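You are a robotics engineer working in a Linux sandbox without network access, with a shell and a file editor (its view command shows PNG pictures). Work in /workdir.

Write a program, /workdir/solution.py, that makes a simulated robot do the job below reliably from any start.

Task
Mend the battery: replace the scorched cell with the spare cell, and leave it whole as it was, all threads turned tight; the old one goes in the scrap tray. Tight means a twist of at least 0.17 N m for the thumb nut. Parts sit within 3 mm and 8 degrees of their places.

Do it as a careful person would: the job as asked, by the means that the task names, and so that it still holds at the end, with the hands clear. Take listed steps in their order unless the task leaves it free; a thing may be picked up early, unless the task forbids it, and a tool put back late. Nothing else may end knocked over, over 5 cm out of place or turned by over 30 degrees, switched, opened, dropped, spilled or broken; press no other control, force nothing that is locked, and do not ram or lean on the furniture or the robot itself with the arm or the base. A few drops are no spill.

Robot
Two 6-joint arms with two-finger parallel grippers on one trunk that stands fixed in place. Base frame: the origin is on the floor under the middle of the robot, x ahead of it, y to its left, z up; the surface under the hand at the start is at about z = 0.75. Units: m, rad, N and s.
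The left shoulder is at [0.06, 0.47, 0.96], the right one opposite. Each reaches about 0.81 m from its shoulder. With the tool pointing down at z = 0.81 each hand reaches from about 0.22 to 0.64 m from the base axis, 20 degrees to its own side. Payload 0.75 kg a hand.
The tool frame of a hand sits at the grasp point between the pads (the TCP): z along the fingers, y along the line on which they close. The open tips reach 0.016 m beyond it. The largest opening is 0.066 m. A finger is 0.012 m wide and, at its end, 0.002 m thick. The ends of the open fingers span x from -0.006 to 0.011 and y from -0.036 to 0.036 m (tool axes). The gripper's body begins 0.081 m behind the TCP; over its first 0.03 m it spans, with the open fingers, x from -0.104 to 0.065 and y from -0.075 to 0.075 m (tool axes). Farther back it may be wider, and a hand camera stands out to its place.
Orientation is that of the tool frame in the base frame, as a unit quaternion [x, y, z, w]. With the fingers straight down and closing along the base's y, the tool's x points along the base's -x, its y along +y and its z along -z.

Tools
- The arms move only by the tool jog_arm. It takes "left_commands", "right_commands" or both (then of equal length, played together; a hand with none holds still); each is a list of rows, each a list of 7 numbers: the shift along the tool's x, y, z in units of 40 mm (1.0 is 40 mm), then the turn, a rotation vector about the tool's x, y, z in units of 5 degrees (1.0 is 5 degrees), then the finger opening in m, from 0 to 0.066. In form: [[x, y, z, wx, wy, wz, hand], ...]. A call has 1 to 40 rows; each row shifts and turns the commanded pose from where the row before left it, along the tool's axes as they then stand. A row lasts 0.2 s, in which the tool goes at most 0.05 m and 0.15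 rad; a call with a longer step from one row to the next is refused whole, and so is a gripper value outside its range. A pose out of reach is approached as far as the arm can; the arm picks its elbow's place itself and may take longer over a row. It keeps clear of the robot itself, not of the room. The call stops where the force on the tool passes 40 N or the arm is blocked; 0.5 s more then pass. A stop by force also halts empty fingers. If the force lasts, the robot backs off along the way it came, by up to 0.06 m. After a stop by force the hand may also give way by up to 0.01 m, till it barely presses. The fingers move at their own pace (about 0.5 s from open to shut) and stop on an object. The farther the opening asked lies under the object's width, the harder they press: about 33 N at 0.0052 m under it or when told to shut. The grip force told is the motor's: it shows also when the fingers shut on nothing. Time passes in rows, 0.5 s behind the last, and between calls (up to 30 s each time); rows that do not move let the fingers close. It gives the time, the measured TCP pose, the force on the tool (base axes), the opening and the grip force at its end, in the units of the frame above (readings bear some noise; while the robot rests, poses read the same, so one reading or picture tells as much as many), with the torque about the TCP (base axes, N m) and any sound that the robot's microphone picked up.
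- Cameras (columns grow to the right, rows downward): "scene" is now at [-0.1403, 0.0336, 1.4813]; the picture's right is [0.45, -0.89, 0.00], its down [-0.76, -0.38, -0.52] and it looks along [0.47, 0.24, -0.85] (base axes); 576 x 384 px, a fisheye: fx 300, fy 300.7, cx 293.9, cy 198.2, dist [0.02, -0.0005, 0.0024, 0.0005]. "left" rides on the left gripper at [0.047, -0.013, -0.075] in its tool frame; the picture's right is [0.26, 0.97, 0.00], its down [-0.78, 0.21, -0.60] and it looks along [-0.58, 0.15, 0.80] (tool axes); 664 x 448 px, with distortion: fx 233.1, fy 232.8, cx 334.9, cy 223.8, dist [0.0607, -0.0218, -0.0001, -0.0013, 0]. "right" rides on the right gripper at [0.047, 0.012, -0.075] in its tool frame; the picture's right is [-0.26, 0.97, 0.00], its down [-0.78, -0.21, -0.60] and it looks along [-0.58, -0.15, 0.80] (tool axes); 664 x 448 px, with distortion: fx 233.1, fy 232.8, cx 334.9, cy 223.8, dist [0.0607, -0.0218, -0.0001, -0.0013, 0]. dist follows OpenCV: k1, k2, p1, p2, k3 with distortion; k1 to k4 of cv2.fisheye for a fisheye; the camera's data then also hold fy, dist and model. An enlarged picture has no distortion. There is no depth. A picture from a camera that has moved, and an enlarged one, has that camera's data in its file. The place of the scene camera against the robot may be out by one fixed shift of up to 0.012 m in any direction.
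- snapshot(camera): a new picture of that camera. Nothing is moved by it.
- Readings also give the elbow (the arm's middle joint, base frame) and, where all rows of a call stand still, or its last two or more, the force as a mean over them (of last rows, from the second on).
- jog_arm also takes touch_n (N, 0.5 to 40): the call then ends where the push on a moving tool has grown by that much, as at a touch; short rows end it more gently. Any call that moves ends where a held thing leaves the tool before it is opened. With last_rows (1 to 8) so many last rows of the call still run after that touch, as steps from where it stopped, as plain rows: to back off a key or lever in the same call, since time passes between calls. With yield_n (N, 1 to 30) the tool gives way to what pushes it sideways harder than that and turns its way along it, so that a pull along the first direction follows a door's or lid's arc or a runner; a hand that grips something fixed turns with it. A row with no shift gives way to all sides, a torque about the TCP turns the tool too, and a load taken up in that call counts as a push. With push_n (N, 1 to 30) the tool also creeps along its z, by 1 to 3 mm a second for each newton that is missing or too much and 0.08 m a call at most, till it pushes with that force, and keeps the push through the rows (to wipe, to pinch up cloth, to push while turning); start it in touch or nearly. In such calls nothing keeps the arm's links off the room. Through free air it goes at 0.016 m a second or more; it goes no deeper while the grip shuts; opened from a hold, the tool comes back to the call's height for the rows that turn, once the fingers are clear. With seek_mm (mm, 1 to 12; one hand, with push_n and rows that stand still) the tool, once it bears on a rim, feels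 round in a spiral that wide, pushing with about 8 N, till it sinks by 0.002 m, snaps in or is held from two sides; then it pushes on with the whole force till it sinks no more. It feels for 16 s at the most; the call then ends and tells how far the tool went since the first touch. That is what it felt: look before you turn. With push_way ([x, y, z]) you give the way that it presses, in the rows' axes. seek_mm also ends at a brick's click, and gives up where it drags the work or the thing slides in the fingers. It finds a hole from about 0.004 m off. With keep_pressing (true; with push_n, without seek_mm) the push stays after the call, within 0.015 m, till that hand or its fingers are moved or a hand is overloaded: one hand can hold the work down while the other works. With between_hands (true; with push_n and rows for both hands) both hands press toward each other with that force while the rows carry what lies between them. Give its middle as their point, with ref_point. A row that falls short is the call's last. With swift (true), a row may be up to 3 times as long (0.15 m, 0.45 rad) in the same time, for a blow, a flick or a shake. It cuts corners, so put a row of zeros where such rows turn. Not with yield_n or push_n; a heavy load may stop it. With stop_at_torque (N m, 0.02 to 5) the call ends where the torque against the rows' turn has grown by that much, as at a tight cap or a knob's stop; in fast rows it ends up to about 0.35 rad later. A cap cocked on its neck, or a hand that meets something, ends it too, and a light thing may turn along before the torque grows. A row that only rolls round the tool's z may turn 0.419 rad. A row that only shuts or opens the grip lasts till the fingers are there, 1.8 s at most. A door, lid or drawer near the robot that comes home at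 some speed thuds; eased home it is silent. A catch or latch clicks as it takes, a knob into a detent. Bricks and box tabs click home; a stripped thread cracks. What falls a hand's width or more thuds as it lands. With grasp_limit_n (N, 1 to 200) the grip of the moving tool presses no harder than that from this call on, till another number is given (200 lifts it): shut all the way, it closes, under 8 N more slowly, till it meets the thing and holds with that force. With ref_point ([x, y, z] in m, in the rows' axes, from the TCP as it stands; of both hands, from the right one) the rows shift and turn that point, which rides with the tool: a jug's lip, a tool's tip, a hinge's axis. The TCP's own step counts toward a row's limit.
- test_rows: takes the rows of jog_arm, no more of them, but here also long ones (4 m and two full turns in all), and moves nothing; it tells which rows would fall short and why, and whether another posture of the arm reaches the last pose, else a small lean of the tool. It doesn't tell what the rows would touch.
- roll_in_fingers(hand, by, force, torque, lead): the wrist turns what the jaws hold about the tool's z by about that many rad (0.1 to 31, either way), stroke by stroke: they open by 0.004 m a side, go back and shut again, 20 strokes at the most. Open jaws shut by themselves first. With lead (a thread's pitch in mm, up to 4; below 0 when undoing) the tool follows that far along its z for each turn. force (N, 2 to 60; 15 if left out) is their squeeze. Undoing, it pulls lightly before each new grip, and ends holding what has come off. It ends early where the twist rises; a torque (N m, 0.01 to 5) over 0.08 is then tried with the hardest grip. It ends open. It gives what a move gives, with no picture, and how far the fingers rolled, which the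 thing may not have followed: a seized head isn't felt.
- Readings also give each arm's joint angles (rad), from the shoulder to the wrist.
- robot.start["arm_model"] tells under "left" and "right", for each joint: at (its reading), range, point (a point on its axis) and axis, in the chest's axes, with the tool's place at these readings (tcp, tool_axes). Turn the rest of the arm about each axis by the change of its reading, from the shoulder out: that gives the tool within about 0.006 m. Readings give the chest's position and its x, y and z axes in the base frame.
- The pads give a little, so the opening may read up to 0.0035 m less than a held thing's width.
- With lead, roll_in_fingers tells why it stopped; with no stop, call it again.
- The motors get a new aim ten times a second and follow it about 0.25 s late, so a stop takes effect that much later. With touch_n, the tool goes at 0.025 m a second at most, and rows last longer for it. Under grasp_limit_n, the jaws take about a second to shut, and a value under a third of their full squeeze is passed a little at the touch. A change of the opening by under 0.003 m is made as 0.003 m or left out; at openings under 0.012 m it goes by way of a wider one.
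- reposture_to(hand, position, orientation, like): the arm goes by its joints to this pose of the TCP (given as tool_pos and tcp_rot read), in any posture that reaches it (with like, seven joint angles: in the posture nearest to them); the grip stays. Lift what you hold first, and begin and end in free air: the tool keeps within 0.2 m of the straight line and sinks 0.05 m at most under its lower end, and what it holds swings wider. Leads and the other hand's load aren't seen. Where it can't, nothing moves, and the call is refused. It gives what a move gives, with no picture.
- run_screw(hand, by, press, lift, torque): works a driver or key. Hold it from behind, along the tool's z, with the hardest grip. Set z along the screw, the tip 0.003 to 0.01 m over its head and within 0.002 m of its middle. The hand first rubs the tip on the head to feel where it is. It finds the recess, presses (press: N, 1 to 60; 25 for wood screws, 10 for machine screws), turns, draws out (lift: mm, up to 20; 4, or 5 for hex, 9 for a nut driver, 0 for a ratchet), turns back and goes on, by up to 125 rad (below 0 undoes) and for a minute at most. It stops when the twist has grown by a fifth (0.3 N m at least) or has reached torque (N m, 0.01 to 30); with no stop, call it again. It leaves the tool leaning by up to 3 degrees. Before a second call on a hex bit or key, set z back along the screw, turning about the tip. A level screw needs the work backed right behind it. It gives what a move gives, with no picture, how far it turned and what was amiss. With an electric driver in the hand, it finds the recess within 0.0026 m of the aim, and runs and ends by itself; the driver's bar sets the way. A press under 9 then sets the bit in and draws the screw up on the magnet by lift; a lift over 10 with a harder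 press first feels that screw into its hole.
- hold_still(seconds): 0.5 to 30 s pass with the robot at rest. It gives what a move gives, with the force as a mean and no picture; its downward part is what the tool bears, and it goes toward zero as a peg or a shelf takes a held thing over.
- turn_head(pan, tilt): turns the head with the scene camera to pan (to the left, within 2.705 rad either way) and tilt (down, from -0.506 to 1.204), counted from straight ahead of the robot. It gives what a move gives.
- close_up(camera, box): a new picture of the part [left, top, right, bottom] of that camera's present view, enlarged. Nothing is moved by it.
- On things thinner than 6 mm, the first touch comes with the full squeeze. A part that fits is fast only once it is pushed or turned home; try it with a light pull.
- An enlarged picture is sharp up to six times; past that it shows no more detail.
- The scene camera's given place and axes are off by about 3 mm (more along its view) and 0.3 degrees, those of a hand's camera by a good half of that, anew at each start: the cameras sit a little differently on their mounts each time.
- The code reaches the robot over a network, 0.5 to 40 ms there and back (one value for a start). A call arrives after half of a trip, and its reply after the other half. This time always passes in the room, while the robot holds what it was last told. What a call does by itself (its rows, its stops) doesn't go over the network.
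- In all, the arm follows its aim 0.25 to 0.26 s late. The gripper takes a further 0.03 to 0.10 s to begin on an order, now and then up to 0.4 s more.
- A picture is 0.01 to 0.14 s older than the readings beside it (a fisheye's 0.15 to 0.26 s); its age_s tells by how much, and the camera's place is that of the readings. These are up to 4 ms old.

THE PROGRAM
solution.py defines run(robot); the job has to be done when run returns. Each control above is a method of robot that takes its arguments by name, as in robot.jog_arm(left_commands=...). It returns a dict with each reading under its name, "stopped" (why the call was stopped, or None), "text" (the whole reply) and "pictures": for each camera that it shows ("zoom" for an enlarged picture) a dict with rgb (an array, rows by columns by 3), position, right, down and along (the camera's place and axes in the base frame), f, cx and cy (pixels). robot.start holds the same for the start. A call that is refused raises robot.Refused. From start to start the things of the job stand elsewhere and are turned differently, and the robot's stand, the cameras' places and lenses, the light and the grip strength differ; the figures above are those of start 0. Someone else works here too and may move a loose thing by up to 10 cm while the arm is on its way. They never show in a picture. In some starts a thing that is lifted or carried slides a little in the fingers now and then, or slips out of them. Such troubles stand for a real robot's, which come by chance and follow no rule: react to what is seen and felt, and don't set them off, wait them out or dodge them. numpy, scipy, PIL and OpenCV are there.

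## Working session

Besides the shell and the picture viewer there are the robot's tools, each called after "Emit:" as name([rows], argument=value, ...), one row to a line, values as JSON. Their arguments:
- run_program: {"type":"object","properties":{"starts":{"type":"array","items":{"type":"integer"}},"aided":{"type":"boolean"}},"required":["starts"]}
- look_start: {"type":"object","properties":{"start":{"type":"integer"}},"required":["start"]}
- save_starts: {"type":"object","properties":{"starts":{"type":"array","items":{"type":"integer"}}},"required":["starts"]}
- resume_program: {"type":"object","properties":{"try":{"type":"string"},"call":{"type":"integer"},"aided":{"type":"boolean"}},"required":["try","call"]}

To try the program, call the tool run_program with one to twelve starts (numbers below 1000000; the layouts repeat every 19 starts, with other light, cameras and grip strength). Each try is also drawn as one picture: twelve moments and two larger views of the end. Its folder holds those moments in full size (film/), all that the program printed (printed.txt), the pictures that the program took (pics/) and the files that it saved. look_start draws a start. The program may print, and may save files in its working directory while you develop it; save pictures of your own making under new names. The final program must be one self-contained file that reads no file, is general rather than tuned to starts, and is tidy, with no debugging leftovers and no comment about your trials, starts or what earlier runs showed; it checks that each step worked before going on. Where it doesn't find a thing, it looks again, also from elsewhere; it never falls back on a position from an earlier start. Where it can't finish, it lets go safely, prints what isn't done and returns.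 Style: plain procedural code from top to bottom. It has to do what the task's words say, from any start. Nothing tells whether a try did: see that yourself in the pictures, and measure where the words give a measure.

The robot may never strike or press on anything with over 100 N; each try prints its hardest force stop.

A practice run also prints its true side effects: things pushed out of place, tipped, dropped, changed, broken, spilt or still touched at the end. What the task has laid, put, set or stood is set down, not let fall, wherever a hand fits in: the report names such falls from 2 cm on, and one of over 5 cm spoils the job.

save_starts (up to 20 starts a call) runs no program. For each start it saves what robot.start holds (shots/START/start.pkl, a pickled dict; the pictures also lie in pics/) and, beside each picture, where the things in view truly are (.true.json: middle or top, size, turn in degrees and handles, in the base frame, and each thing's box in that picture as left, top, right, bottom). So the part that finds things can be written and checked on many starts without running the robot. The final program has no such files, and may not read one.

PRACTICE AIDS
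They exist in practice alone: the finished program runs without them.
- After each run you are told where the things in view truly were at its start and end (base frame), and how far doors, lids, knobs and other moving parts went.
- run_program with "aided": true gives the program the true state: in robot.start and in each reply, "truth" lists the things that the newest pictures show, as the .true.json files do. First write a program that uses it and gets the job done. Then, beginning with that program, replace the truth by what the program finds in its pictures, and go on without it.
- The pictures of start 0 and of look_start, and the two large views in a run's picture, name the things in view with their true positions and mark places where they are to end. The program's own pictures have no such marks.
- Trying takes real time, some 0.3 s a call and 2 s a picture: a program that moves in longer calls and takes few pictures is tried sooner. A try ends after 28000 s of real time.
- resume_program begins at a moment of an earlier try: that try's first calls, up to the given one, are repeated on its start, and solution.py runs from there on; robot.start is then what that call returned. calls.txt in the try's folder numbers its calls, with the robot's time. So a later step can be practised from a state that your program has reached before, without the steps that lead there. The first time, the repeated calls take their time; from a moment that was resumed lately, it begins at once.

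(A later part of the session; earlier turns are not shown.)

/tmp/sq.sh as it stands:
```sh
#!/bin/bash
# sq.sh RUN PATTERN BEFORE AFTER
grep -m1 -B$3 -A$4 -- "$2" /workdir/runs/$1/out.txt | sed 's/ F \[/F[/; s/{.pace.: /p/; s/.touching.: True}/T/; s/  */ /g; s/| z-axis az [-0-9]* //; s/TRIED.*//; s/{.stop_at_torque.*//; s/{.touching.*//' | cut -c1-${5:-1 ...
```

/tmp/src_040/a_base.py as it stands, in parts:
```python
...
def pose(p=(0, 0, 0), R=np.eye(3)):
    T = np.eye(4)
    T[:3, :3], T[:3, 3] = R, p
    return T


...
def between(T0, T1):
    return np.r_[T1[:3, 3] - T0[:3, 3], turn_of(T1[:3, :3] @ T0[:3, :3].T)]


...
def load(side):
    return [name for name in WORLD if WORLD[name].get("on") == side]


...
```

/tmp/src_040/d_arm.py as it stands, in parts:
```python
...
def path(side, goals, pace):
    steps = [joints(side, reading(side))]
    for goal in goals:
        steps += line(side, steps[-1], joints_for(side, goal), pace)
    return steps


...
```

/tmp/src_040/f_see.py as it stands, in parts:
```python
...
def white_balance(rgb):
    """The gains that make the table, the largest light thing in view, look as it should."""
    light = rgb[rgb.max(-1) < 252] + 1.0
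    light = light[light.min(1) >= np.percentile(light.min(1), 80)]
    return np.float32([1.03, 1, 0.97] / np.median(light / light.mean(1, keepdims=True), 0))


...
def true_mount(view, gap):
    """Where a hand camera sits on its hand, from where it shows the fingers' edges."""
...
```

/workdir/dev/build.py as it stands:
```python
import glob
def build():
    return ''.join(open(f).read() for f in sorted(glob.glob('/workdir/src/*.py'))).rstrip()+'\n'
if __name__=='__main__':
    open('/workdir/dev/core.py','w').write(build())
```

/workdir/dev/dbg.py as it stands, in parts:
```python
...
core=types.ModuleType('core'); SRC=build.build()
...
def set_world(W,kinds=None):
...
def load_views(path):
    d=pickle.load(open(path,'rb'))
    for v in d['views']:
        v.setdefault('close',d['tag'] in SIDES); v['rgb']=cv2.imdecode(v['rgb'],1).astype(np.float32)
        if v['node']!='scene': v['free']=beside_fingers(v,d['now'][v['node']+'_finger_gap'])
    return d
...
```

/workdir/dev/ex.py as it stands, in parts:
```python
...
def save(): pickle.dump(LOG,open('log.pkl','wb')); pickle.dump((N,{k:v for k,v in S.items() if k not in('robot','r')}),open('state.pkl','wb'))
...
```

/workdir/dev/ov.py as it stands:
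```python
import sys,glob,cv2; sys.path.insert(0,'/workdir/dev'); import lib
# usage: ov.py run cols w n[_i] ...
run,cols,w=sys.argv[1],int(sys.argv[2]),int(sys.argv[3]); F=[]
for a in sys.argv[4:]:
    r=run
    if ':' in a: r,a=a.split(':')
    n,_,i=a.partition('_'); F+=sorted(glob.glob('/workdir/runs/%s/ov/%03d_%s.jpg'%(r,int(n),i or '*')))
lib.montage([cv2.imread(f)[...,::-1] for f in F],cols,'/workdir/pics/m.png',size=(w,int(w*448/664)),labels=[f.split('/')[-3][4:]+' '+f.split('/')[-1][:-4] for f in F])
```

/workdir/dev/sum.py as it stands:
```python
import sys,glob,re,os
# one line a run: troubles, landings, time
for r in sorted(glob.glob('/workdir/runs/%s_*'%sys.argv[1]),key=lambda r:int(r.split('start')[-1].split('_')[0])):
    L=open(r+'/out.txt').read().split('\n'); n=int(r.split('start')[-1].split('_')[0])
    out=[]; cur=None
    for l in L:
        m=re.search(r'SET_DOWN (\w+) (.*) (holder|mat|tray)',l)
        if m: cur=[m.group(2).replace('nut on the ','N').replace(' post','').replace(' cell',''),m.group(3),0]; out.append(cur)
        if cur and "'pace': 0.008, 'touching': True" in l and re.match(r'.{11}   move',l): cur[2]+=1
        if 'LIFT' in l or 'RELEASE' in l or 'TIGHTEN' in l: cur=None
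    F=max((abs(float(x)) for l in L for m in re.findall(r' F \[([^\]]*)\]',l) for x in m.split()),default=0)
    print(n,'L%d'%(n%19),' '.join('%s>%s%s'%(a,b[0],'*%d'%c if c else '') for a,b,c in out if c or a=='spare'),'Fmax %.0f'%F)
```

```bash
cd /workdir; cat runs/040_start113/out.txt | cut -c1-220; ls runs/040_start113/pics; echo; /tmp/sq.sh 040_start119 "the board is not where" 14 12 230
```

```text
   1    2.4 move right 2 miss [ 1.2  1.   0.5  0.4  0.1 -0.2] F [6.8 5.9 4.3] Tz 0.05 gap 66.0 
   2    5.5 move left 2 miss [ 0.3  0.6  0.7 -0.4 -0.   0.2] F [ 5.6 -4.7  3.1] Tz -0.03 gap 66.0 
   4    6.7   guess#0 mat False (0.0 0.0 9000.0 | z-axis az -90 pol 0.0, x az -0.0)  TRIED 124/351 125/350
   6    8.3   guess#1 mat False (0.0 0.0 9000.0 | z-axis az -84 pol 0.0, x az 0.0)  TRIED 125/352 123/352
   8   10.2   guess#2 mat False (0.0 0.0 9000.0 | z-axis az 90 pol 0.0, x az 0.0)  TRIED 155/337 158/336
   8   10.2 PRINT Gave up, as the mat was not found. Not done: find a place for the lid; take off the nut on the red post; take off the nut on the black post; take off the lid; find the scorched cell; lay the scorched ce
   8   10.2 STEP take_hands_clear
   8   10.2 CHECKPOINT take_hands_clear calls 8
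   8   10.2 END real 23 cpu 1
000_left.json
000_left.png
000_right.json
000_right.png
000_scene.json
000_scene.png
005_scene.json
005_scene.png
007_scene.json
007_scene.png
009_scene.json
009_scene.png

 299 490.7 look#72 right d [ 0.6 0.3 -0.1 0. 0.1 -0. ] Nblack[ 0.4 0.1 0. -0. 0. 0.6] spare[ 0.1 0.1 0. 0. -0. -0.5] | mat 39/47 holder 333/493 board 59/117 cover 97/111 Nblack 59/64 spare 125/128
 300 492.8 move right 2 miss [ 0.7 1.1 3.3 0.3 -0.1 -0. ]F[2. 4.9 8. ] Tz -0.03 gap 41.6 p0.008}
 302 492.8 look#73 right d [-0. 0.1 -0.1 0. -0.2 0.2] Nblack[ 0.8 -0.4 0. 0. -0. -0.3] spare[ 0. -0.4 -0. -0. -0. 2.9] | mat 24/24 holder 430/515 board 172/227 cover 103/123 Nblack 88/95 spare 48/49
 303 494.3 move right 1 miss [ 0.3 1.6 3.3 0.2 -0.1 -0. ]F[ 8.9 12. 11.1] Tz 0.07 gap 41.6 p0.01}
 304 495.2 move right 1 miss [ 0.2 1.6 3.4 0.2 -0.1 -0. ]F[5.7 7.5 7.4] Tz 0.01 gap 41.6 p0.01}
 305 496.2 move right 1 miss [ 0.3 1.5 3.3 0.5 -0.4 -0.1]F[ 8.3 12.4 11.9] Tz 0.05 gap 41.6 p0.01}
 306 497.1 move right 1 miss [ 0.2 1.3 3.4 0.5 -0.3 -0. ]F[-4.2 -3.4 6.3] Tz 0.09 gap 41.6 p0.01}
 307 498.1 move right 1 miss [ 0.3 1.2 3.3 0.3 -0.3 -0. ]F[ 0.3 3.5 10.4] Tz 0.09 gap 41.6 p0.01}
 308 499.0 move right 1 miss [ 0.2 1.2 3.3 0.3 -0.3 -0. ]F[ 3.1 5.3 10.7] Tz 0.13 gap 41.6 p0.01}
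 309 499.9 rest right 0.0 moved [-0.1 -0.3 0. ] dq [ 0. 0. -0. -0.1 0.1 0. ] cmd [ 1.9 4. 16.4] bias [ 0.2 -0.6 -0.9 0.3 0.2 -0. ]
 310 501.4 grip right 0F[4.8 7.3 4.5] Tz 0.10 gap 24.8
 310 501.4 LIFT board
 311 503.4 move right 1 miss [ -2.9 -2.9 -13.1 -1.3 0.9 0.1]F[-1.3 -1.4 -6.1] Tz 0.01 gap 24.8 p0.008, T
 314 503.4 look#74 right d [ 0.4 -0.1 -0.3 0.2 -0.1 0.3] holder[-0.8 -0.5 0. 0. 0. 1. ] Nblack[ 1.2 0.1 0. 0. -0. 0.4] spare[-0.1 -0.5 -0. 0. -0. -5.5] | mat 40/41 holder 392/586 first 5/6 third 4/5 fourth 7/7 board 2/72 cover 96/
 314 503.4 PRINT Trouble: the board is not where it was thought to be.
 314 503.4 RECOVER
 315 503.4 guess#75 board True (459.5 -42.5 863.4 pol 7.4, x az 2.4) board 38/61 cover 48/85 
 315 503.4 travel right (256.6 -332.3 1090.0 yaw 35 lean -0 q [ 37 -13 99 -2 91 3])
 316 510.6 move right 5 miss [-0.6 -1.8 -7. -0.4 0.9 -0.4]F[7.7 4.8 2.7] Tz -0.05 gap 24.8 
 318 510.6 guess#76 mat True (429.3 -26.1 756.0 pol 0.0, x az -0.0) mat 229/279 
 318 510.6 guess#77 holder True (464.1 -38.9 756.0 pol 0.0, x az 1.9) holder 644/724 first 41/98 second 28/39 third 0/100 fourth 30/39 
 319 510.6 guess#78 nut on the red post True (397.6 90.2 756.0 pol 0.0, x az -36.8) Nred 36/61 
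 320 510.6 guess#79 nut on the black post True (398.6 -160.1 756.0 pol 0.0, x az -142.8) Nblack 60/60 
 320 510.6 guess#80 tray True (395.8 285.1 750.0 pol 0.0, x az 81.4) tray 46/46 
 321 510.6 guess#81 spare cell True (461.4 118.1 788.5 pol 0.0, x az -15.5) spare 104/165 
 321 510.6 PRINT Trouble: no hand has a way to move the board.
 321 510.6 RECOVER
```

```bash
cd /workdir && for r in runs/040_*; do echo $r $(grep -c " rest " $r/out.txt) $(grep -c BIG $r/out.txt); done; grep -h BIG runs/040_*/out.txt | cut -c1-200 | sed 's/  */ /g' | head -30; python dev/sum.py 040
```

```text
runs/040_start112 64 9
runs/040_start113 0 0
runs/040_start116 59 6
runs/040_start119 25 3
runs/040_start121 37 0
runs/040_start123 31 0
runs/040_start124 55 2
runs/040_start131 67 4
runs/040_start132 54 4
runs/040_start135 66 11
runs/040_start138 50 2
runs/040_start143 58 7
 49 77.7 rest right 0.0 moved [-0.4 -0.8 -1.9] BIG dq [-0. -0.2 0.7 -0.1 -0.5 0.1] cmd [0.2 1.2 3.6] bias [-0. 0.5 -1.1 0.2 0.6 -0.3]
 107 174.0 rest right 0.0 moved [0.6 0.5 3.1] BIG dq [-0. -0.1 -0.4 0. 0.3 -0.1] cmd [-0.9 1. 3.6] bias [-0. 0.2 -0.4 0. 0.3 -0.1]
 170 282.8 rest right 0.0 moved [1.2 1.7 4.6] BIG dq [ 0. -0. -0.8 0. 0.3 -0.2] cmd [ 1.8 0.9 12.5] bias [-0.1 0.4 -0.5 0.1 0.3 -0. ]
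 172 284.7 rest right 0.0 moved [-0.3 -0.9 -2.9] BIG dq [-0. 0. 0.4 0. -0.3 0.1] cmd [ -1. -0.1 -12.4] bias [-0.2 0.5 -1.5 0.2 0.7 -0.4]
 455 609.8 rest right 0.0 moved [ 0.2 -0.4 -2. ] BIG dq [-0. 0.1 0.3 -0. -0.5 0.1] cmd [-0.9 -1. -9.8] bias [-0.3 0.6 -0.9 -0.2 0.5 -0.1]
 707 937.3 rest right 0.0 moved [-0.1 0. 2. ] BIG dq [-0. -0. -0.3 0.1 0.3 0.1] cmd [ 0.8 1.8 13.1] bias [ 0.2 -0.8 1. -0.5 0.1 -0.7]
 751 1034.5 rest right 0.0 moved [-0.4 -0.5 -2.6] BIG dq [-0. 0.1 0.3 0. -0.2 -0.3] cmd [ -0.6 -1. -12.7] bias [ 0.2 -0.4 -0.1 -0.3 0.6 -0.4]
 777 1103.8 rest right 0.0 moved [0.9 1. 4.3] BIG dq [-0. 0.1 -0.8 0.2 0.5 -0. ] cmd [ 0.3 1.9 12.5] bias [ 0.3 -0.8 0.5 -0.5 0.5 -0.2]
 839 1202.5 rest right 0.0 moved [0.2 0.2 3. ] BIG dq [-0. 0.2 -0.9 0. 0.7 0.1] cmd [ 2.8 0.8 14.5] bias [ 0. -0.5 0.2 -0.1 0.2 -0.1]
 22 39.5 rest left 0.0 moved [ 1. -1. 4.2] BIG dq [ 0. 0.1 -0.9 -0. 0.6 -0.1] cmd [ -1.4 0.3 -12.8] bias [ 0. 0.1 0.1 -0.1 -0.1 -0.2]
 24 41.4 rest left 0.0 moved [-0.4 0.5 -2.7] BIG dq [ 0. -0.1 0.7 -0.1 -0.6 0.1] cmd [ -1.1 0.8 -13. ] bias [ 0. 0.2 -0.9 -0. 0.5 -0.2]
 702 999.0 rest left 0.0 moved [ 0.3 -1.4 2.9] BIG dq [-0.1 -0. -0.4 0.1 0.2 -0. ] cmd [ 2.4 -0.9 11.9] bias [-0.1 0.1 -1.5 -0.3 1.4 0.1]
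 737 1089.7 rest left 0.0 moved [ 0.6 -0.9 4.4] BIG dq [ 0. 0.1 -1. -0.1 0.8 0.1] cmd [ 1.6 -1.1 12.4] bias [-0.1 0.1 -1.1 -0.2 1.1 -0.1]
 742 1094.3 rest left 0.0 moved [-0.2 0.3 -3. ] BIG dq [ 0. -0.1 0.7 -0. -0.8 -0. ] cmd [-0.7 0.9 -4.2] bias [-0.1 0.2 -1.5 -0.2 1.5 -0.1]
 797 1172.7 rest left 0.0 moved [-0.5 1.2 -3.2] BIG dq [ 0. 0.1 0.5 0. -0.3 -0.2] cmd [ -2.4 2.4 -14.7] bias [ 0.1 -0.6 -0.1 -0. -0.1 -0.2]
 51 105.5 rest left 0.0 moved [ 0.5 -0.6 2.3] BIG dq [-0. 0. -0.5 0. 0.3 -0.1] cmd [ 0.1 -1.7 11.6] bias [-0. 0.3 -0.6 0.1 0.5 -0.2]
 53 107.3 rest left 0.0 moved [-0.7 0.8 -3. ] BIG dq [-0. 0.1 0.4 0. -0.2 0.2] cmd [ 0.3 1.5 -11.7] bias [-0. 0.3 -1. 0.1 0.8 -0.3]
 58 112.1 rest left 0.0 moved [ 0.4 -0.3 2. ] BIG dq [ 0. -0. -0.3 -0. 0.3 0.1] cmd [ 2.6 -1.8 15.4] bias [ 0.1 0.2 -0.5 -0.1 0.5 -0.1]
 119 231.7 rest right 0.0 moved [-0.8 -0.7 -4.1] BIG dq [ 0. 0.1 0.6 -0.1 -0.5 0.5] cmd [ 1.3 0.6 11.5] bias [-0.1 0.7 -0.8 0.1 0.2 -0.2]
 658 861.8 rest right 0.0 moved [0.8 0.7 2.5] BIG dq [ 0. -0. -0.4 -0.1 0.2 -0. ] cmd [ 0.7 1.4 12.5] bias [ 0.1 -0.3 0.5 -0.2 -0.1 -0.4]
 171 282.9 rest right 0.0 moved [0.5 0.6 2.3] BIG dq [-0. 0. -0.5 0.2 0.3 -0.2] cmd [-0.6 1.5 6.1] bias [-0.4 0. 0.3 0.3 -0.2 -0.5]
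 790 968.5 rest right 0.0 moved [0.1 0.7 2.8] BIG dq [-0. 0. -0.5 0.1 0.4 -0.1] cmd [ 0.7 -1.4 2.3] bias [-0.1 -0.6 0.6 -0.3 0.4 -0.6]
 833 1054.6 rest right 0.0 moved [0.1 0.3 2.1] BIG dq [ 0. 0.3 -1. -0.2 0.9 0.1] cmd [ 2.5 -0. 13.5] bias [-0.1 -0.6 0.8 -0.2 0.2 -1. ]
 886 1172.6 rest right 0.0 moved [0.5 0.9 4.1] BIG dq [-0. 0. -0.8 0. 0.6 0.2] cmd [ 0.9 1.6 13.3] bias [-0.3 -0.9 1.4 0. 0. -1.3]
 146 275.4 rest right 0.0 moved [-0.1 -0.1 -2.7] BIG dq [-0. 0. 0.4 0.1 -0.5 0.1] cmd [ -0.4 -0.9 -11.5] bias [-0.2 0.4 0.3 -0.1 -0.5 -0.2]
 684 976.9 rest right 0.0 moved [-0.1 0. 2. ] BIG dq [ 0. -0.1 -0.2 -0. 0.3 -0. ] cmd [-0.3 1.5 8.2] bias [-0.1 -0.2 0.6 -0.1 -0.1 -0.7]
 691 983.3 rest right 0.0 moved [-1. -0.7 -3. ] BIG dq [ 0. 0. 0.5 -0. -0.3 -0.1] cmd [ 2.1 0.1 11.7] bias [-0.2 -0.1 0.1 -0.1 -0.1 -0.8]
 730 1079.7 rest right 0.0 moved [-0.7 -0.8 -2.9] BIG dq [ 0. 0.2 0.2 -0.1 0. -0.1] cmd [ -0.3 -0.7 -13.1] bias [-0.3 0.2 -0.1 -0.1 0.2 -0.6]
 89 173.4 rest left 0.0 moved [-0.4 0.3 -2. ] BIG dq [-0. 0. 0.3 0. -0.2 -0. ] cmd [ 2. 0.2 11.5] bias [ 0.1 0. -0.1 -0.3 0.2 -0.1]
 102 197.3 rest left 0.0 moved [-1.4 1. -2.6] BIG dq [-0.1 -0.1 0.6 0.1 -0.2 -0. ] cmd [ 1.7 -0.5 12.3] bias [ 0. 0. -0.1 -0.3 0.3 -0. ]
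112 L17 spare>h*1 Fmax 21
113 L18  Fmax 7
116 L2 spare>m spare>h Nred>h*1 Fmax 20
119 L5  Fmax 25
121 L7 spare>m spare>m spare>h*3 Fmax 18
123 L9 spare>m spare>m spare>h Fmax 18
124 L10 spare>m spare>m spare>h*1 Fmax 18
131 L17 spare>h board>h*1 Fmax 19
132 L18 spare>h*1 Fmax 22
135 L2 spare>m spare>h*1 Fmax 18
138 L5 spare>m spare>h Fmax 18
143 L10 spare>m spare>m spare>h Fmax 18
```

View /workdir/runs/040_start113/pics/005_scene.png

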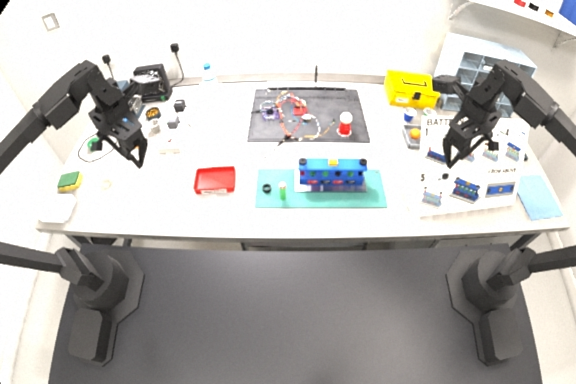

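```bash
cd /workdir && export OMP_NUM_THREADS=1 && python dev/ov.py 040_start119 2 664 73_0 74_0 74_1 74_2 && python - <<'EOF'
import sys; sys.path.insert(0,'dev')
from dbg import *
from PIL import Image
import glob
for f in ['runs/040_start113/pics/005_scene.png','runs/040_start132/pics/005_scene.png']:
    rgb=np.asarray(Image.open(f).convert('RGB')); print(f,core.white_balance(rgb), np.percentile(rgb.min(-1),[10,50,80,90,99]), (rgb.max(-1)>=252).mean())
EOF
```

```text
runs/040_start113/pics/005_scene.png [1. 1. 1.] [ 80. 197. 254. 255. 255.] 0.4535861545138889
runs/040_start132/pics/005_scene.png [1. 1. 1.] [ 32.  88. 138. 149. 166.] 0.0
```

View /workdir/pics/m.png

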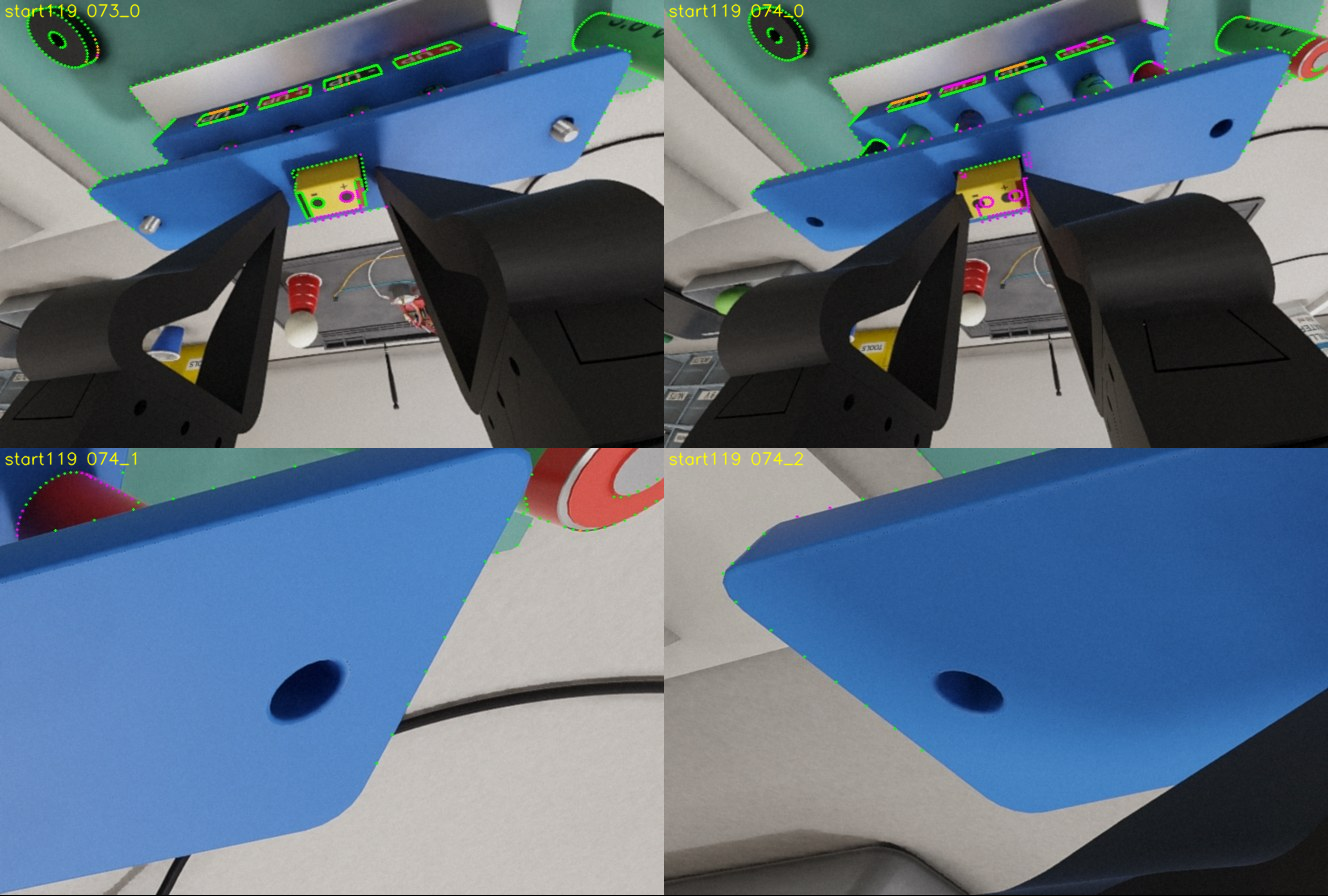

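```bash
cd /workdir && export OMP_NUM_THREADS=1 && python - <<'EOF'
import numpy as np, cv2, glob
from PIL import Image
ims=[np.asarray(Image.open('runs/040_start113/pics/%s.png'%n).convert('RGB')) for n in ('000_scene','009_scene','000_left','000_right')]
ims=[cv2.resize(i,(576,384),interpolation=cv2.INTER_AREA) for i in ims]
Image.fromarray(np.vstack([np.hstack(ims[:2]),np.hstack(ims[2:])])).save('pics/m2.png')
rows=[]
seen=set()
for r in sorted(glob.glob('runs/*_start*'))+sorted(glob.glob('shots/*')):
    n=int(r.split('start')[-1].split('_')[0].split('/')[-1])
    if n in seen: continue
    try:
        v=[np.asarray(Image.open(glob.glob(r+'/pics/000_%s.png'%c)[0]).convert('RGB')) for c in ('scene','left','right')]
    except Exception as e: continue
    seen.add(n)
    rows.append([n]+[(a.max(-1)>=252).mean() for a in v]+[np.percentile(a.min(-1),80) for a in v])
rows=np.array(rows); np.set_printoptions(precision=2,suppress=True,linewidth=200)
print(len(rows)); print(rows[np.argsort(-rows[:,1:4].max(1))][:14]); print(rows[np.argsort(rows[:,4:].min(1))][:8])
EOF
```

```text
124
[[113.     0.44   0.     0.   254.   167.   154.  ]
 [ 38.     0.1    0.     0.   225.   187.   205.  ]
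 [ 42.     0.07   0.03   0.   190.   185.   184.  ]
 [  8.     0.06   0.     0.   192.   177.   163.  ]
 [222.     0.     0.     0.06 154.   185.   208.  ]
 [  5.     0.05   0.     0.   213.   171.   166.  ]
 [119.     0.05   0.     0.   198.   193.   169.  ]
 [223.     0.04   0.     0.   202.   181.   165.  ]
 [216.     0.03   0.     0.   181.   161.   178.  ]
 [ 21.     0.03   0.     0.   187.   168.   158.  ]
 [ 70.     0.03   0.02   0.   189.   198.   179.  ]
 [ 71.     0.03   0.     0.   194.   160.   159.  ]
 [211.     0.03   0.     0.   193.   183.   170.  ]
 [ 11.     0.03   0.     0.   184.   156.   149.  ]]
[[226.   0.   0.   0. 137. 114. 153.]
 [229.   0.   0.   0. 114. 150. 133.]
 [ 26.   0.   0.   0. 118. 146. 136.]
 [ 76.   0.   0.   0. 118. 146. 135.]
 [ 22.   0.   0.   0. 186. 170. 119.]
 [237.   0.   0.   0. 161. 120. 168.]
 [ 53.   0.   0.   0. 121. 138. 158.]
 [210.   0.   0.   0. 122. 161. 136.]]
```

```bash
cd /workdir && /tmp/sq.sh 040_start119 "STEP take_off_the_lid" 0 8 260; echo; /tmp/sq.sh 040_start119 "Trouble: the nut on the black" 7 1 260; echo; /tmp/sq.sh 040_start135 "Trouble" 9 1 260; echo;  /tmp/sq.sh 040_start131 "has been moved" 4 8 260; echo; /tmp/sq.sh 040_start123 "Trouble" 6 8 260
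```

```text
 295 484.6 STEP take_off_the_lid
 295 484.6 PLAN board 26 right from (462.6 -39.7 860.8 yaw 1 lean -10 q [ 50 61 40 -10 70 52]) to mat (390.4 -40.0 785.8 yaw 1 lean -10 q [ 56 58 62 -12 52 61]) True cpu 0.1
 295 484.6 REACH right board
 295 484.6 travel right (462.6 -39.7 900.8 yaw 1 lean -10 q [ 50 59 35 -10 76 51])
 296 489.2 move right 5 miss [ 0.5 -1. -3.1 -0.4 -0. 0. ]F[-12.8 -16. -1.6] Tz -0.02 gap 65.6 
 297 489.2 look#71 right d [ 1.6 1.4 1.8 0.1 -0.1 -0.3] holder[ 0.9 0.2 0. -0. -0. -0.4] board[-0.6 0.6 0.7 0. 0.2 -0. ] Nblack[ 0.5 -0.3 0. 0. -0. 0.6] spare[ 0.6 -0.1 0. 0. 0. 0.5] | mat 46/48 holder 334/492 board 45/117 cover 102/113 Nblack 55/60 spare 120/
 298 490.7 move right 1 miss [ 0.7 0.6 0.9 -0.1 -0.2 -0. ]F[14.2 17.5 0.9] Tz -0.01 gap 41.6 
 299 490.7 look#72 right d [ 0.6 0.3 -0.1 0. 0.1 -0. ] Nblack[ 0.4 0.1 0. -0. 0. 0.6] spare[ 0.1 0.1 0. 0. -0. -0.5] | mat 39/47 holder 333/493 board 59/117 cover 97/111 Nblack 59/64 spare 125/128
 300 492.8 move right 2 miss [ 0.7 1.1 3.3 0.3 -0.1 -0. ]F[2. 4.9 8. ] Tz -0.03 gap 41.6 p0.008}

 225 395.5 move right 1 miss [-0.6 0.5 0.3 -0. 0.1 0.1]F[-9.7 -4.5 3.2] Tz -0.03 gap 40.4 p0.01}
 226 396.4 rest right 0.0 moved [ 0.3 -0.2 0.1] dq [ 0. -0. 0. -0.1 -0.1 0. ] cmd [-0.6 2. 5.6] bias [ 0.4 -0.8 -0.5 0.9 0.3 -0.4]
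 227 397.4 grip right 0F[6.7 8.6 2.4] Tz -0.02 gap 23.2
 228 400.3 sweep 0 -44 -> 202 miss [-1.8 -1.3 1.7 -0.6 0.3 -0.4]F[-6.5 -2.4 8. ] Tz 0.06 gap 23.2 h 1.7 pack (443.3 -55.1 756.0 pol 0.0, x az 2.6) 
 229 401.2 grip right 0.04F[4.1 4.1 2.8] Tz 0.08 gap 40.4
 230 404.2 sweep 0 202 -> -44 miss [ 5. -11.3 -0.9 -1.3 -0.1 -0.6]F[ 0. -4.4 5.2] Tz -0.05 gap 38.8 h 2.4 pack (443.3 -55.1 756.0 pol 0.0, x az 2.6) 
 232 404.2 look#48 right d [-0.3 -1.4 -0.3 0.2 0.2 -0.1] holder[ 0.3 -0.2 0. -0. 0. -2.3] | mat 86/86 holder 0/23 cover 2/50 Nblack 33/188
 232 404.2 PRINT Trouble: the nut on the black post is not where it was thought to be.
 232 404.2 RECOVER

 614 810.7 STEP put_on nut on the red post
 614 810.7 ROOM nut on the red post left [ -20. -120.6 23.4]
 614 810.7 PLAN nut on the red post 1 left from (397.1 88.7 777.6 yaw -30 lean -20 q [-51 47 86 13 29 -30]) to holder (447.7 28.0 867.8 yaw 23 lean -20 q [-55 63 35 18 78 -79]) True cpu 0.5
 614 810.7 REACH left nut on the red post
 614 810.7 travel right (256.6 -332.3 1090.0 yaw 35 lean -0 q [ 34 -10 93 1 98 2])
 615 817.3 move right 5 miss [ 0.4 -3.9 -1.7 0. -0.4 0.2]F[4.4 4.7 3.5] Tz 0.03 gap 40.5 
 615 817.3 travel left (397.1 88.7 817.6 yaw -30 lean -20 q [-51 42 85 11 34 -28])
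 616 822.1 move left 5 miss [-6.5 -1.4 -0.2 -0. 0.3 -0.2]F[-5.4 8.3 2. ] Tz -0.04 gap 65.9 
 617 822.1 look#142 left d [ 0.7 -2.5 0.7 0.4 -0. 0.1] holder[-1.3 0.9 0. 0. -0. -0.1] | mat 154/161 holder 121/133 first 46/50 cover 30/33 Nred 0/82
 617 822.1 PRINT Trouble: the nut on the red post is not where it was thought to be.
 617 822.1 RECOVER

 411 555.7 move right 5 miss [ 3.5 -3.8 -1.5 0.1 -0.2 -0.1]F[6.8 5.4 3.8] Tz 0.02 gap 33.0 
 411 555.7 travel left (420.3 -124.4 852.7 yaw -30 lean -60 q [-67 66 49 73 34 -89])
 412 561.6 move left 5 miss [-1.7 -2. -4.2 0.5 0.3 -0.6]F[-3.7 11.6 3.9] Tz -0.06 gap 65.9 
 413 561.6 look#96 left d [ 6.1 1.6 -4.5 1.6 0. 1.8] scorched[ 0.5 -0.9 -0. 0. -0. 0. ] | mat 31/34 holder 560/639 first 65/66 second 28/28 fourth 48/49 Nred 9/12 Nblack 13/65 scorched 68/75
 413 561.6 PRINT Trouble: the nut on the black post has been moved.
 413 561.6 RECOVER
 413 561.6 travel left (256.6 332.3 1090.0 yaw -35 lean -0 q [-32 -10 94 2 97 4])
 414 567.9 move left 5 miss [-0.5 0.8 -0.3 -0. -0.2 0.5]F[ 0. -1.5 -5.7] Tz 0.01 gap 65.9 
 416 567.9 guess#97 mat True (475.8 -85.0 756.0 pol 0.0, x az -0.1) mat 268/286 
 416 567.9 guess#98 holder True (494.4 -113.8 756.0 pol 0.0, x az 1.3) holder 607/731 first 83/98 second 33/40 fourth 27/38 
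 416 567.9 guess#99 board True (345.2 -126.2 750.0 pol 0.0, x az 1.2) board 18/46 cover 135/141 
 417 567.9 guess#100 nut on the red post True (424.5 -70.3 756.0 pol 0.0, x az -86.8) Nred 60/60 
 418 567.9 guess#101 nut on the black post False (0.0 0.0 9000.0 pol 0.0, x az -0.0) 

 279 339.9 STEP put_in spare cell
 279 339.9 PLAN spare cell 1 left from (260.3 71.1 767.2 yaw 2 lean -0 q [-65 48 84 5 47 -68]) to mat (396.7 102.7 777.0 yaw -135 lean -0 q [-50 55 68 5 56 85]) False cpu 22.5
 279 339.9 REACH left spare cell
 279 339.9 travel left (260.3 71.1 807.2 yaw 2 lean -0 q [-65 43 83 5 52 -68])
 280 367.3 move left 5 miss [ 0.6 1. 2.3 0. -0.1 0. ]F[ 0.7 -2.1 3.6] Tz -0.02 gap 66.0 
 281 367.3 look#73 left d [ 0.4 0.6 0.1 -0.1 -0.4 -0.1] holder[ 1.1 2. 0. 0. 0. -0.8] board[ 0. -0.4 -0. -0. -0. 1.6] | mat 135/142 holder 124/126 board 58/67 cover 59/70 Nred 62/62 spare 52/134
 281 367.3 PRINT Trouble: the spare cell is not where it was thought to be.
 281 367.3 RECOVER
 281 367.3 travel left (256.6 332.3 1090.0 yaw -35 lean -0 q [-38 -10 95 5 94 -4])
 282 372.3 move left 5 miss [ 0.1 1.4 -1.3 -0.3 0.2 0.1]F[ 0.1 -1.9 -5.6] Tz -0.02 gap 66.0 
 284 372.3 guess#74 mat True (379.6 -26.7 756.0 pol 0.0, x az 1.1) mat 219/318 
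 284 372.3 guess#75 holder True (399.7 -56.7 756.0 pol 0.0, x az 0.8) holder 608/771 first 53/99 second 27/37 fourth 20/38 
 284 372.3 guess#76 board True (256.0 -63.3 750.0 pol 0.0, x az -0.6) board 9/43 cover 91/142 
 285 372.3 guess#77 nut on the red post True (339.2 90.6 756.0 pol 0.0, x az 159.2) Nred 45/60 
 286 372.3 guess#78 nut on the black post True (332.9 -129.3 756.0 pol 0.0, x az 150.9) Nblack 60/60 
```

View /workdir/pics/m2.png

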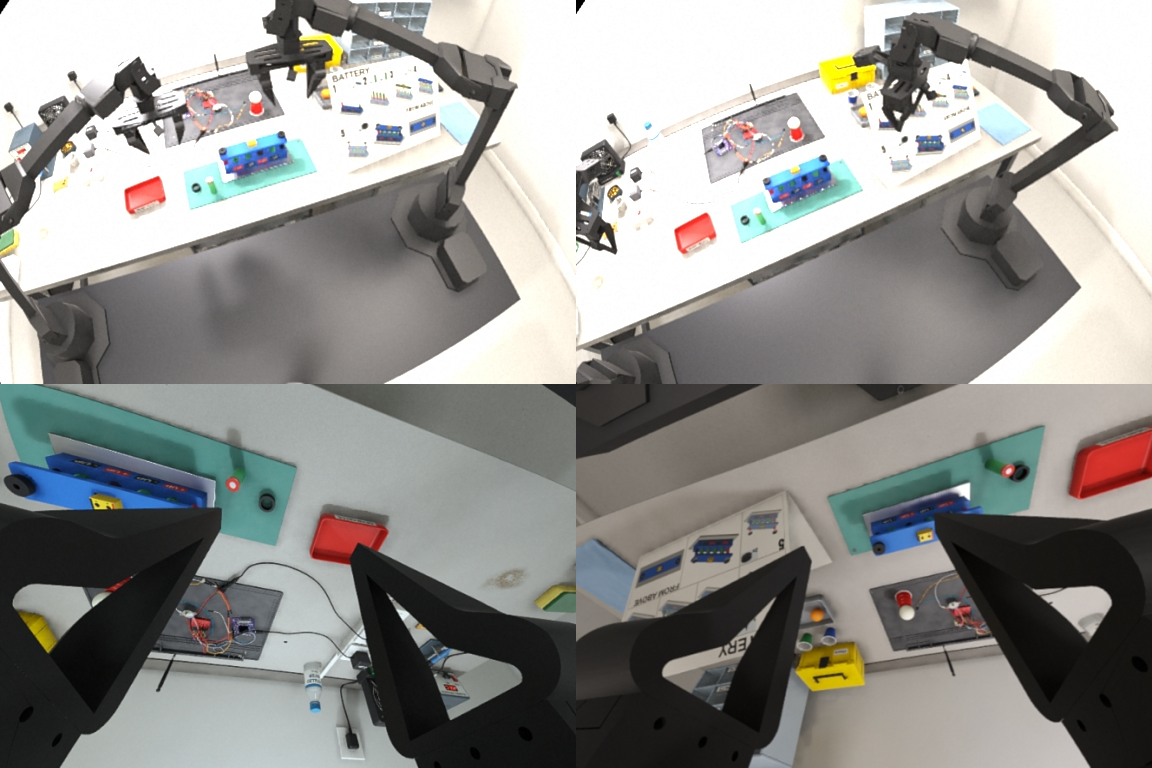

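```bash
cd /workdir && export OMP_NUM_THREADS=1 && /tmp/sq.sh 040_start119 "Trouble: the nut on the black" 24 8 250 | grep -v "^ 22[5-9]\|^ 23[02]"; python dev/ov.py 040_start119 2 560 46_0 47_0 48_0 48_1; cp pics/m.png pics/m3.png
```

```text
 204 374.2 sweep 0 -44 -> 202 miss [-1. 2.6 2.7 0.2 -0.1 0.2]F[1.8 2.8 5.7] Tz 0.04 gap 23.2 h 0.4 pack (443.5 -55.0 756.0 pol 0.0, x az 2.8) 
 205 374.9 grip right 0.04F[2.8 3.2 2.2] Tz 0.06 gap 40.4
 206 377.9 sweep 0 202 -> -44 miss [-0.9 1.1 1.5 -0.2 -0.1 0.8]F[0.5 0. 1.6] Tz 0.03 gap 40.4 h 1.1 pack (443.5 -55.0 756.0 pol 0.0, x az 2.8) 
 208 377.9 look#45 right d [-0.7 -0.4 -0.1 -0. -0.4 -0. ] Nblack[-0.6 -0.2 -0.1 -0.1 -0.2 0. ] | mat 61/65 holder 53/54 cover 40/45 Nblack 171/179
 209 379.1 move right 1 miss [-0.9 0.6 1.3 0.3 -0.1 0.2]F[-9.1 -7.9 5.8] Tz -0.09 gap 40.4 p0.01}
 210 380.1 move right 1 miss [-0.6 0.7 1.3 0.1 0.1 0. ]F[-11.3 -8.4 6.3] Tz -0.02 gap 40.0 p0.01}
 211 381.0 rest right 0.0 moved [-0.1 0.2 0.2] dq [ 0. 0.1 -0.2 0.1 0.3 -0. ] cmd [ 0.1 2. 10.1] bias [ 0. -0.7 -0.4 0.3 0.2 -0.2]
 212 382.0 grip right 0F[7.8 7.1 2.5] Tz -0.04 gap 23.2
 213 384.9 sweep 0 -44 -> 202 miss [-1.1 2.4 2. 0.1 0.1 -0.4]F[1.9 1.9 5.4] Tz 0.07 gap 23.2 h 1.0 pack (443.1 -55.2 756.0 pol 0.0, x az 2.7) 
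 214 385.9 grip right 0.04F[4.2 3. 1.7] Tz 0.00 gap 40.4
 215 388.8 sweep 0 202 -> -44 miss [-4.4 4.2 0.7 0. 0.4 0.8]F[-3.4 -0.2 1.8] Tz -0.01 gap 40.4 h 1.7 pack (443.1 -55.2 756.0 pol 0.0, x az 2.7) 
 220 390.1 look#46 right d [-0.1 1.4 -0.1 -0.5 -0.1 0.2] | mat 53/56 holder 49/49 board 1/9 cover 44/47 Nblack 177/182
 220 390.1 look#47 right d [ 1.8 -0.3 0. -0.5 -0.2 -0.1] Nblack[-0.8 0.6 -0. -0.3 -0.2 0. ] | mat 53/56 holder 49/49 board 1/9 cover 44/47 Nblack 177/182
 221 391.7 move right 1 miss [-1.9 3.2 0.6 0.3 0.2 0.1]F[ 8.1 10.7 1.2] Tz -0.04 gap 40.4 p0.01}
 222 392.6 move right 1 miss [-1.8 2.9 0.5 0.3 0.1 0. ]F[ 7.5 10.3 2.7] Tz 0.00 gap 40.4 p0.01}
 223 393.6 move right 1 miss [-1.5 2.4 0.3 0.4 0.1 0.4]F[-3.7 1.3 3.7] Tz 0.02 gap 40.8 p0.01}
 224 394.5 move right 1 miss [-1.5 1.6 0.4 0.1 0.1 0.2]F[-7.2 -1.9 3.3] Tz -0.03 gap 40.8 p0.01}
 233 410.1 move right 5 miss [ 3.9 -3.7 -4.8 -0.6 0.2 -1.2]F[6.1 4.3 3.1] Tz -0.02 gap 40.4 
 235 410.1 guess#49 mat True (429.3 -26.0 756.0 pol 0.0, x az 0.0) mat 248/277 
 235 410.1 guess#50 holder False (0.0 0.0 9000.0 pol 0.0, x az 0.0) 
 236 410.1 guess#51 nut on the red post True (397.6 90.4 756.0 pol 0.0, x az -37.3) Nred 33/61 
 236 410.1 guess#52 tray True (395.8 285.1 750.0 pol 0.0, x az 81.3) tray 46/46 
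 237 410.1 guess#53 spare cell True (461.3 118.2 788.5 pol 0.0, x az -16.5) spare 104/166 
```

View /workdir/pics/m3.png

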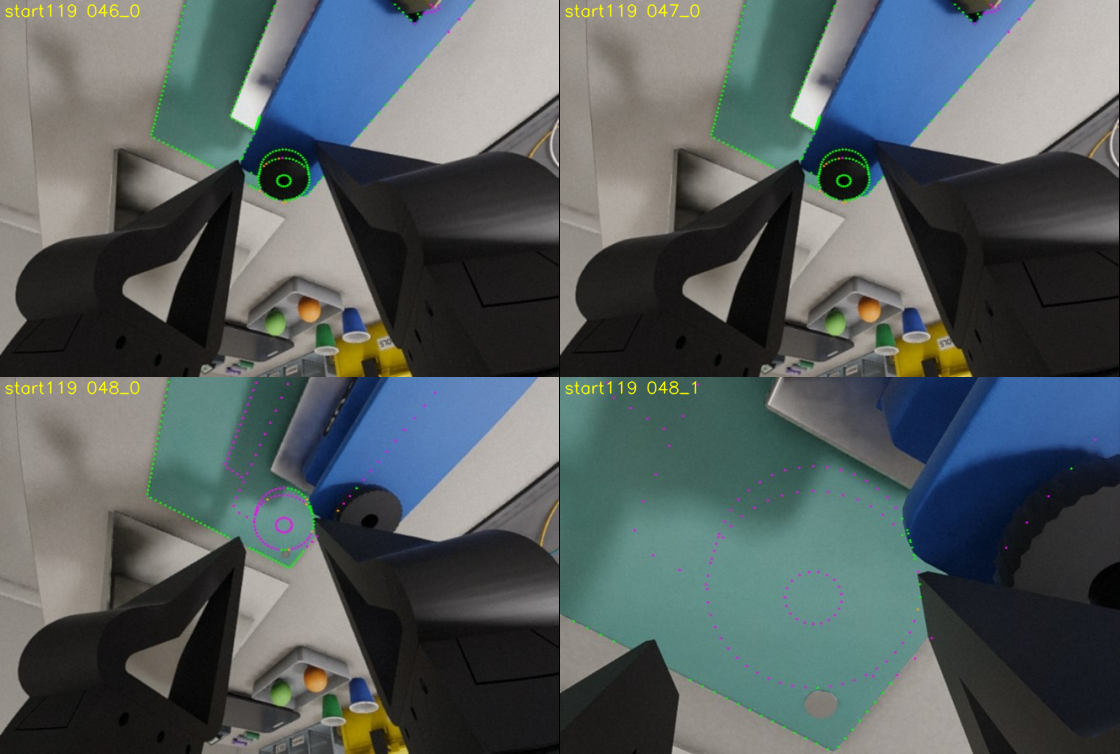

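```bash
cd /workdir && export OMP_NUM_THREADS=1 && cat > dev/t40.py <<'EOF'
import sys,glob,json; sys.path.insert(0,'/workdir/dev')
from dbg import *
c=core
for r in sys.argv[1:]:
  for side in SIDES:
    out=[]
    for f in sorted(glob.glob('runs/%s/ov/*.pkl'%r))[:140]:
        d=pickle.load(open(f,'rb'))
        if d['tag']!=side: continue
        d=load_views(f); set_world(d['world']); v=d['views'][0]; gap=d['now'][side+'_finger_gap']
        if gap<0.035 or len(out)>=14: continue
        R=pose(d['now'][side+'_tool_pos'],Rotation.from_quat(d['now'][side+'_tcp_rot']).as_matrix())
        axes=Rotation.from_matrix(A([v['right'],v['down'],v['along']],float).T).as_matrix()
        raw=inv(R)@pose(v['position'],axes)
        M=c.true_mount(dict(v,mount=raw),gap)
        if not out: print(r,side,'used-raw',between(raw,v['mount'])/U,'f',v['f'])
        out.append(np.r_[int(f[-7:-4]),gap/MM,between(raw,M)/U])
    out=A(out); print('   median',np.median(out[:,2:],0),'sd',out[:,2:].std(0))
    if len(sys.argv)<4: print(out)
EOF
python dev/t40.py 040_start119
```

```text
040_start119 right used-raw [ 1.7 -0.6  5.8  0.3  0.1 -0.8] f 233.1
   median [ 3.6  2.4 -1.4 -0.1  0.1  0.1] sd [0.5 0.8 1.9 0.1 0.  0.2]
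[[ 5.  66.   1.7 -0.6  5.8  0.3  0.1 -0.8]
 [42.  66.   3.7  2.3 -1.1 -0.1  0.   0.1]
 [43.  40.   3.7  2.5 -1.2 -0.1  0.   0.1]
 [44.  39.6  3.5  2.2 -1.5 -0.1  0.1  0.1]
 [45.  40.4  3.9  2.3 -1.3 -0.   0.1  0. ]
 [46.  40.4  3.7  2.6 -1.4 -0.2  0.1  0.2]
 [47.  40.4  3.7  2.6 -1.4 -0.2  0.1  0.2]
 [48.  38.8  3.7  2.2 -1.1 -0.2  0.1  0.1]
 [55.  66.   3.4  2.3 -1.1 -0.2  0.   0.2]
 [56.  40.   3.6  2.4 -1.9 -0.1  0.   0.1]
 [57.  40.   3.5  2.5 -1.4 -0.1  0.1  0.1]
 [58.  40.4  3.6  2.2 -1.9 -0.1  0.   0.2]
 [60.  40.4  3.7  2.6 -1.8 -0.1  0.   0.1]
 [62.  39.6  3.6  2.6 -1.4 -0.1  0.1  0.1]]
040_start119 left used-raw [-1.3  2.9 -0.7 -0.   0.  -0.2] f 233.1
   median [-0.6  3.5 -1.1 -0.   0.  -0.1] sd [0.2 0.2 0.2 0.  0.  0. ]
[[ 4.  66.  -1.3  2.9 -0.7 -0.   0.  -0.2]
 [ 6.  40.  -0.5  3.6 -1.1 -0.   0.  -0.1]
 [ 7.  40.  -0.8  3.5 -1.3 -0.   0.  -0.1]
 [ 8.  40.  -0.6  3.5 -1.4 -0.   0.  -0.1]
 [10.  39.6 -0.8  3.6 -0.6 -0.   0.  -0.1]
 [12.  39.6 -0.5  3.1 -1.1 -0.   0.  -0.1]
 [14.  40.4 -0.7  3.4 -1.3 -0.1  0.  -0.1]
 [16.  40.4 -0.6  3.4 -1.2 -0.   0.  -0.1]
 [18.  39.6 -0.7  3.6 -0.8 -0.1  0.  -0.1]
 [20.  39.6 -0.9  3.6 -1.  -0.1  0.  -0.1]
 [22.  40.4 -0.6  3.5 -1.  -0.   0.  -0.1]
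 [24.  40.4 -0.6  3.7 -1.2 -0.   0.  -0.2]
 [26.  40.4 -0.3  3.3 -1.1 -0.   0.  -0.1]
 [28.  39.6 -0.9  3.7 -1.  -0.  -0.  -0.1]]
```

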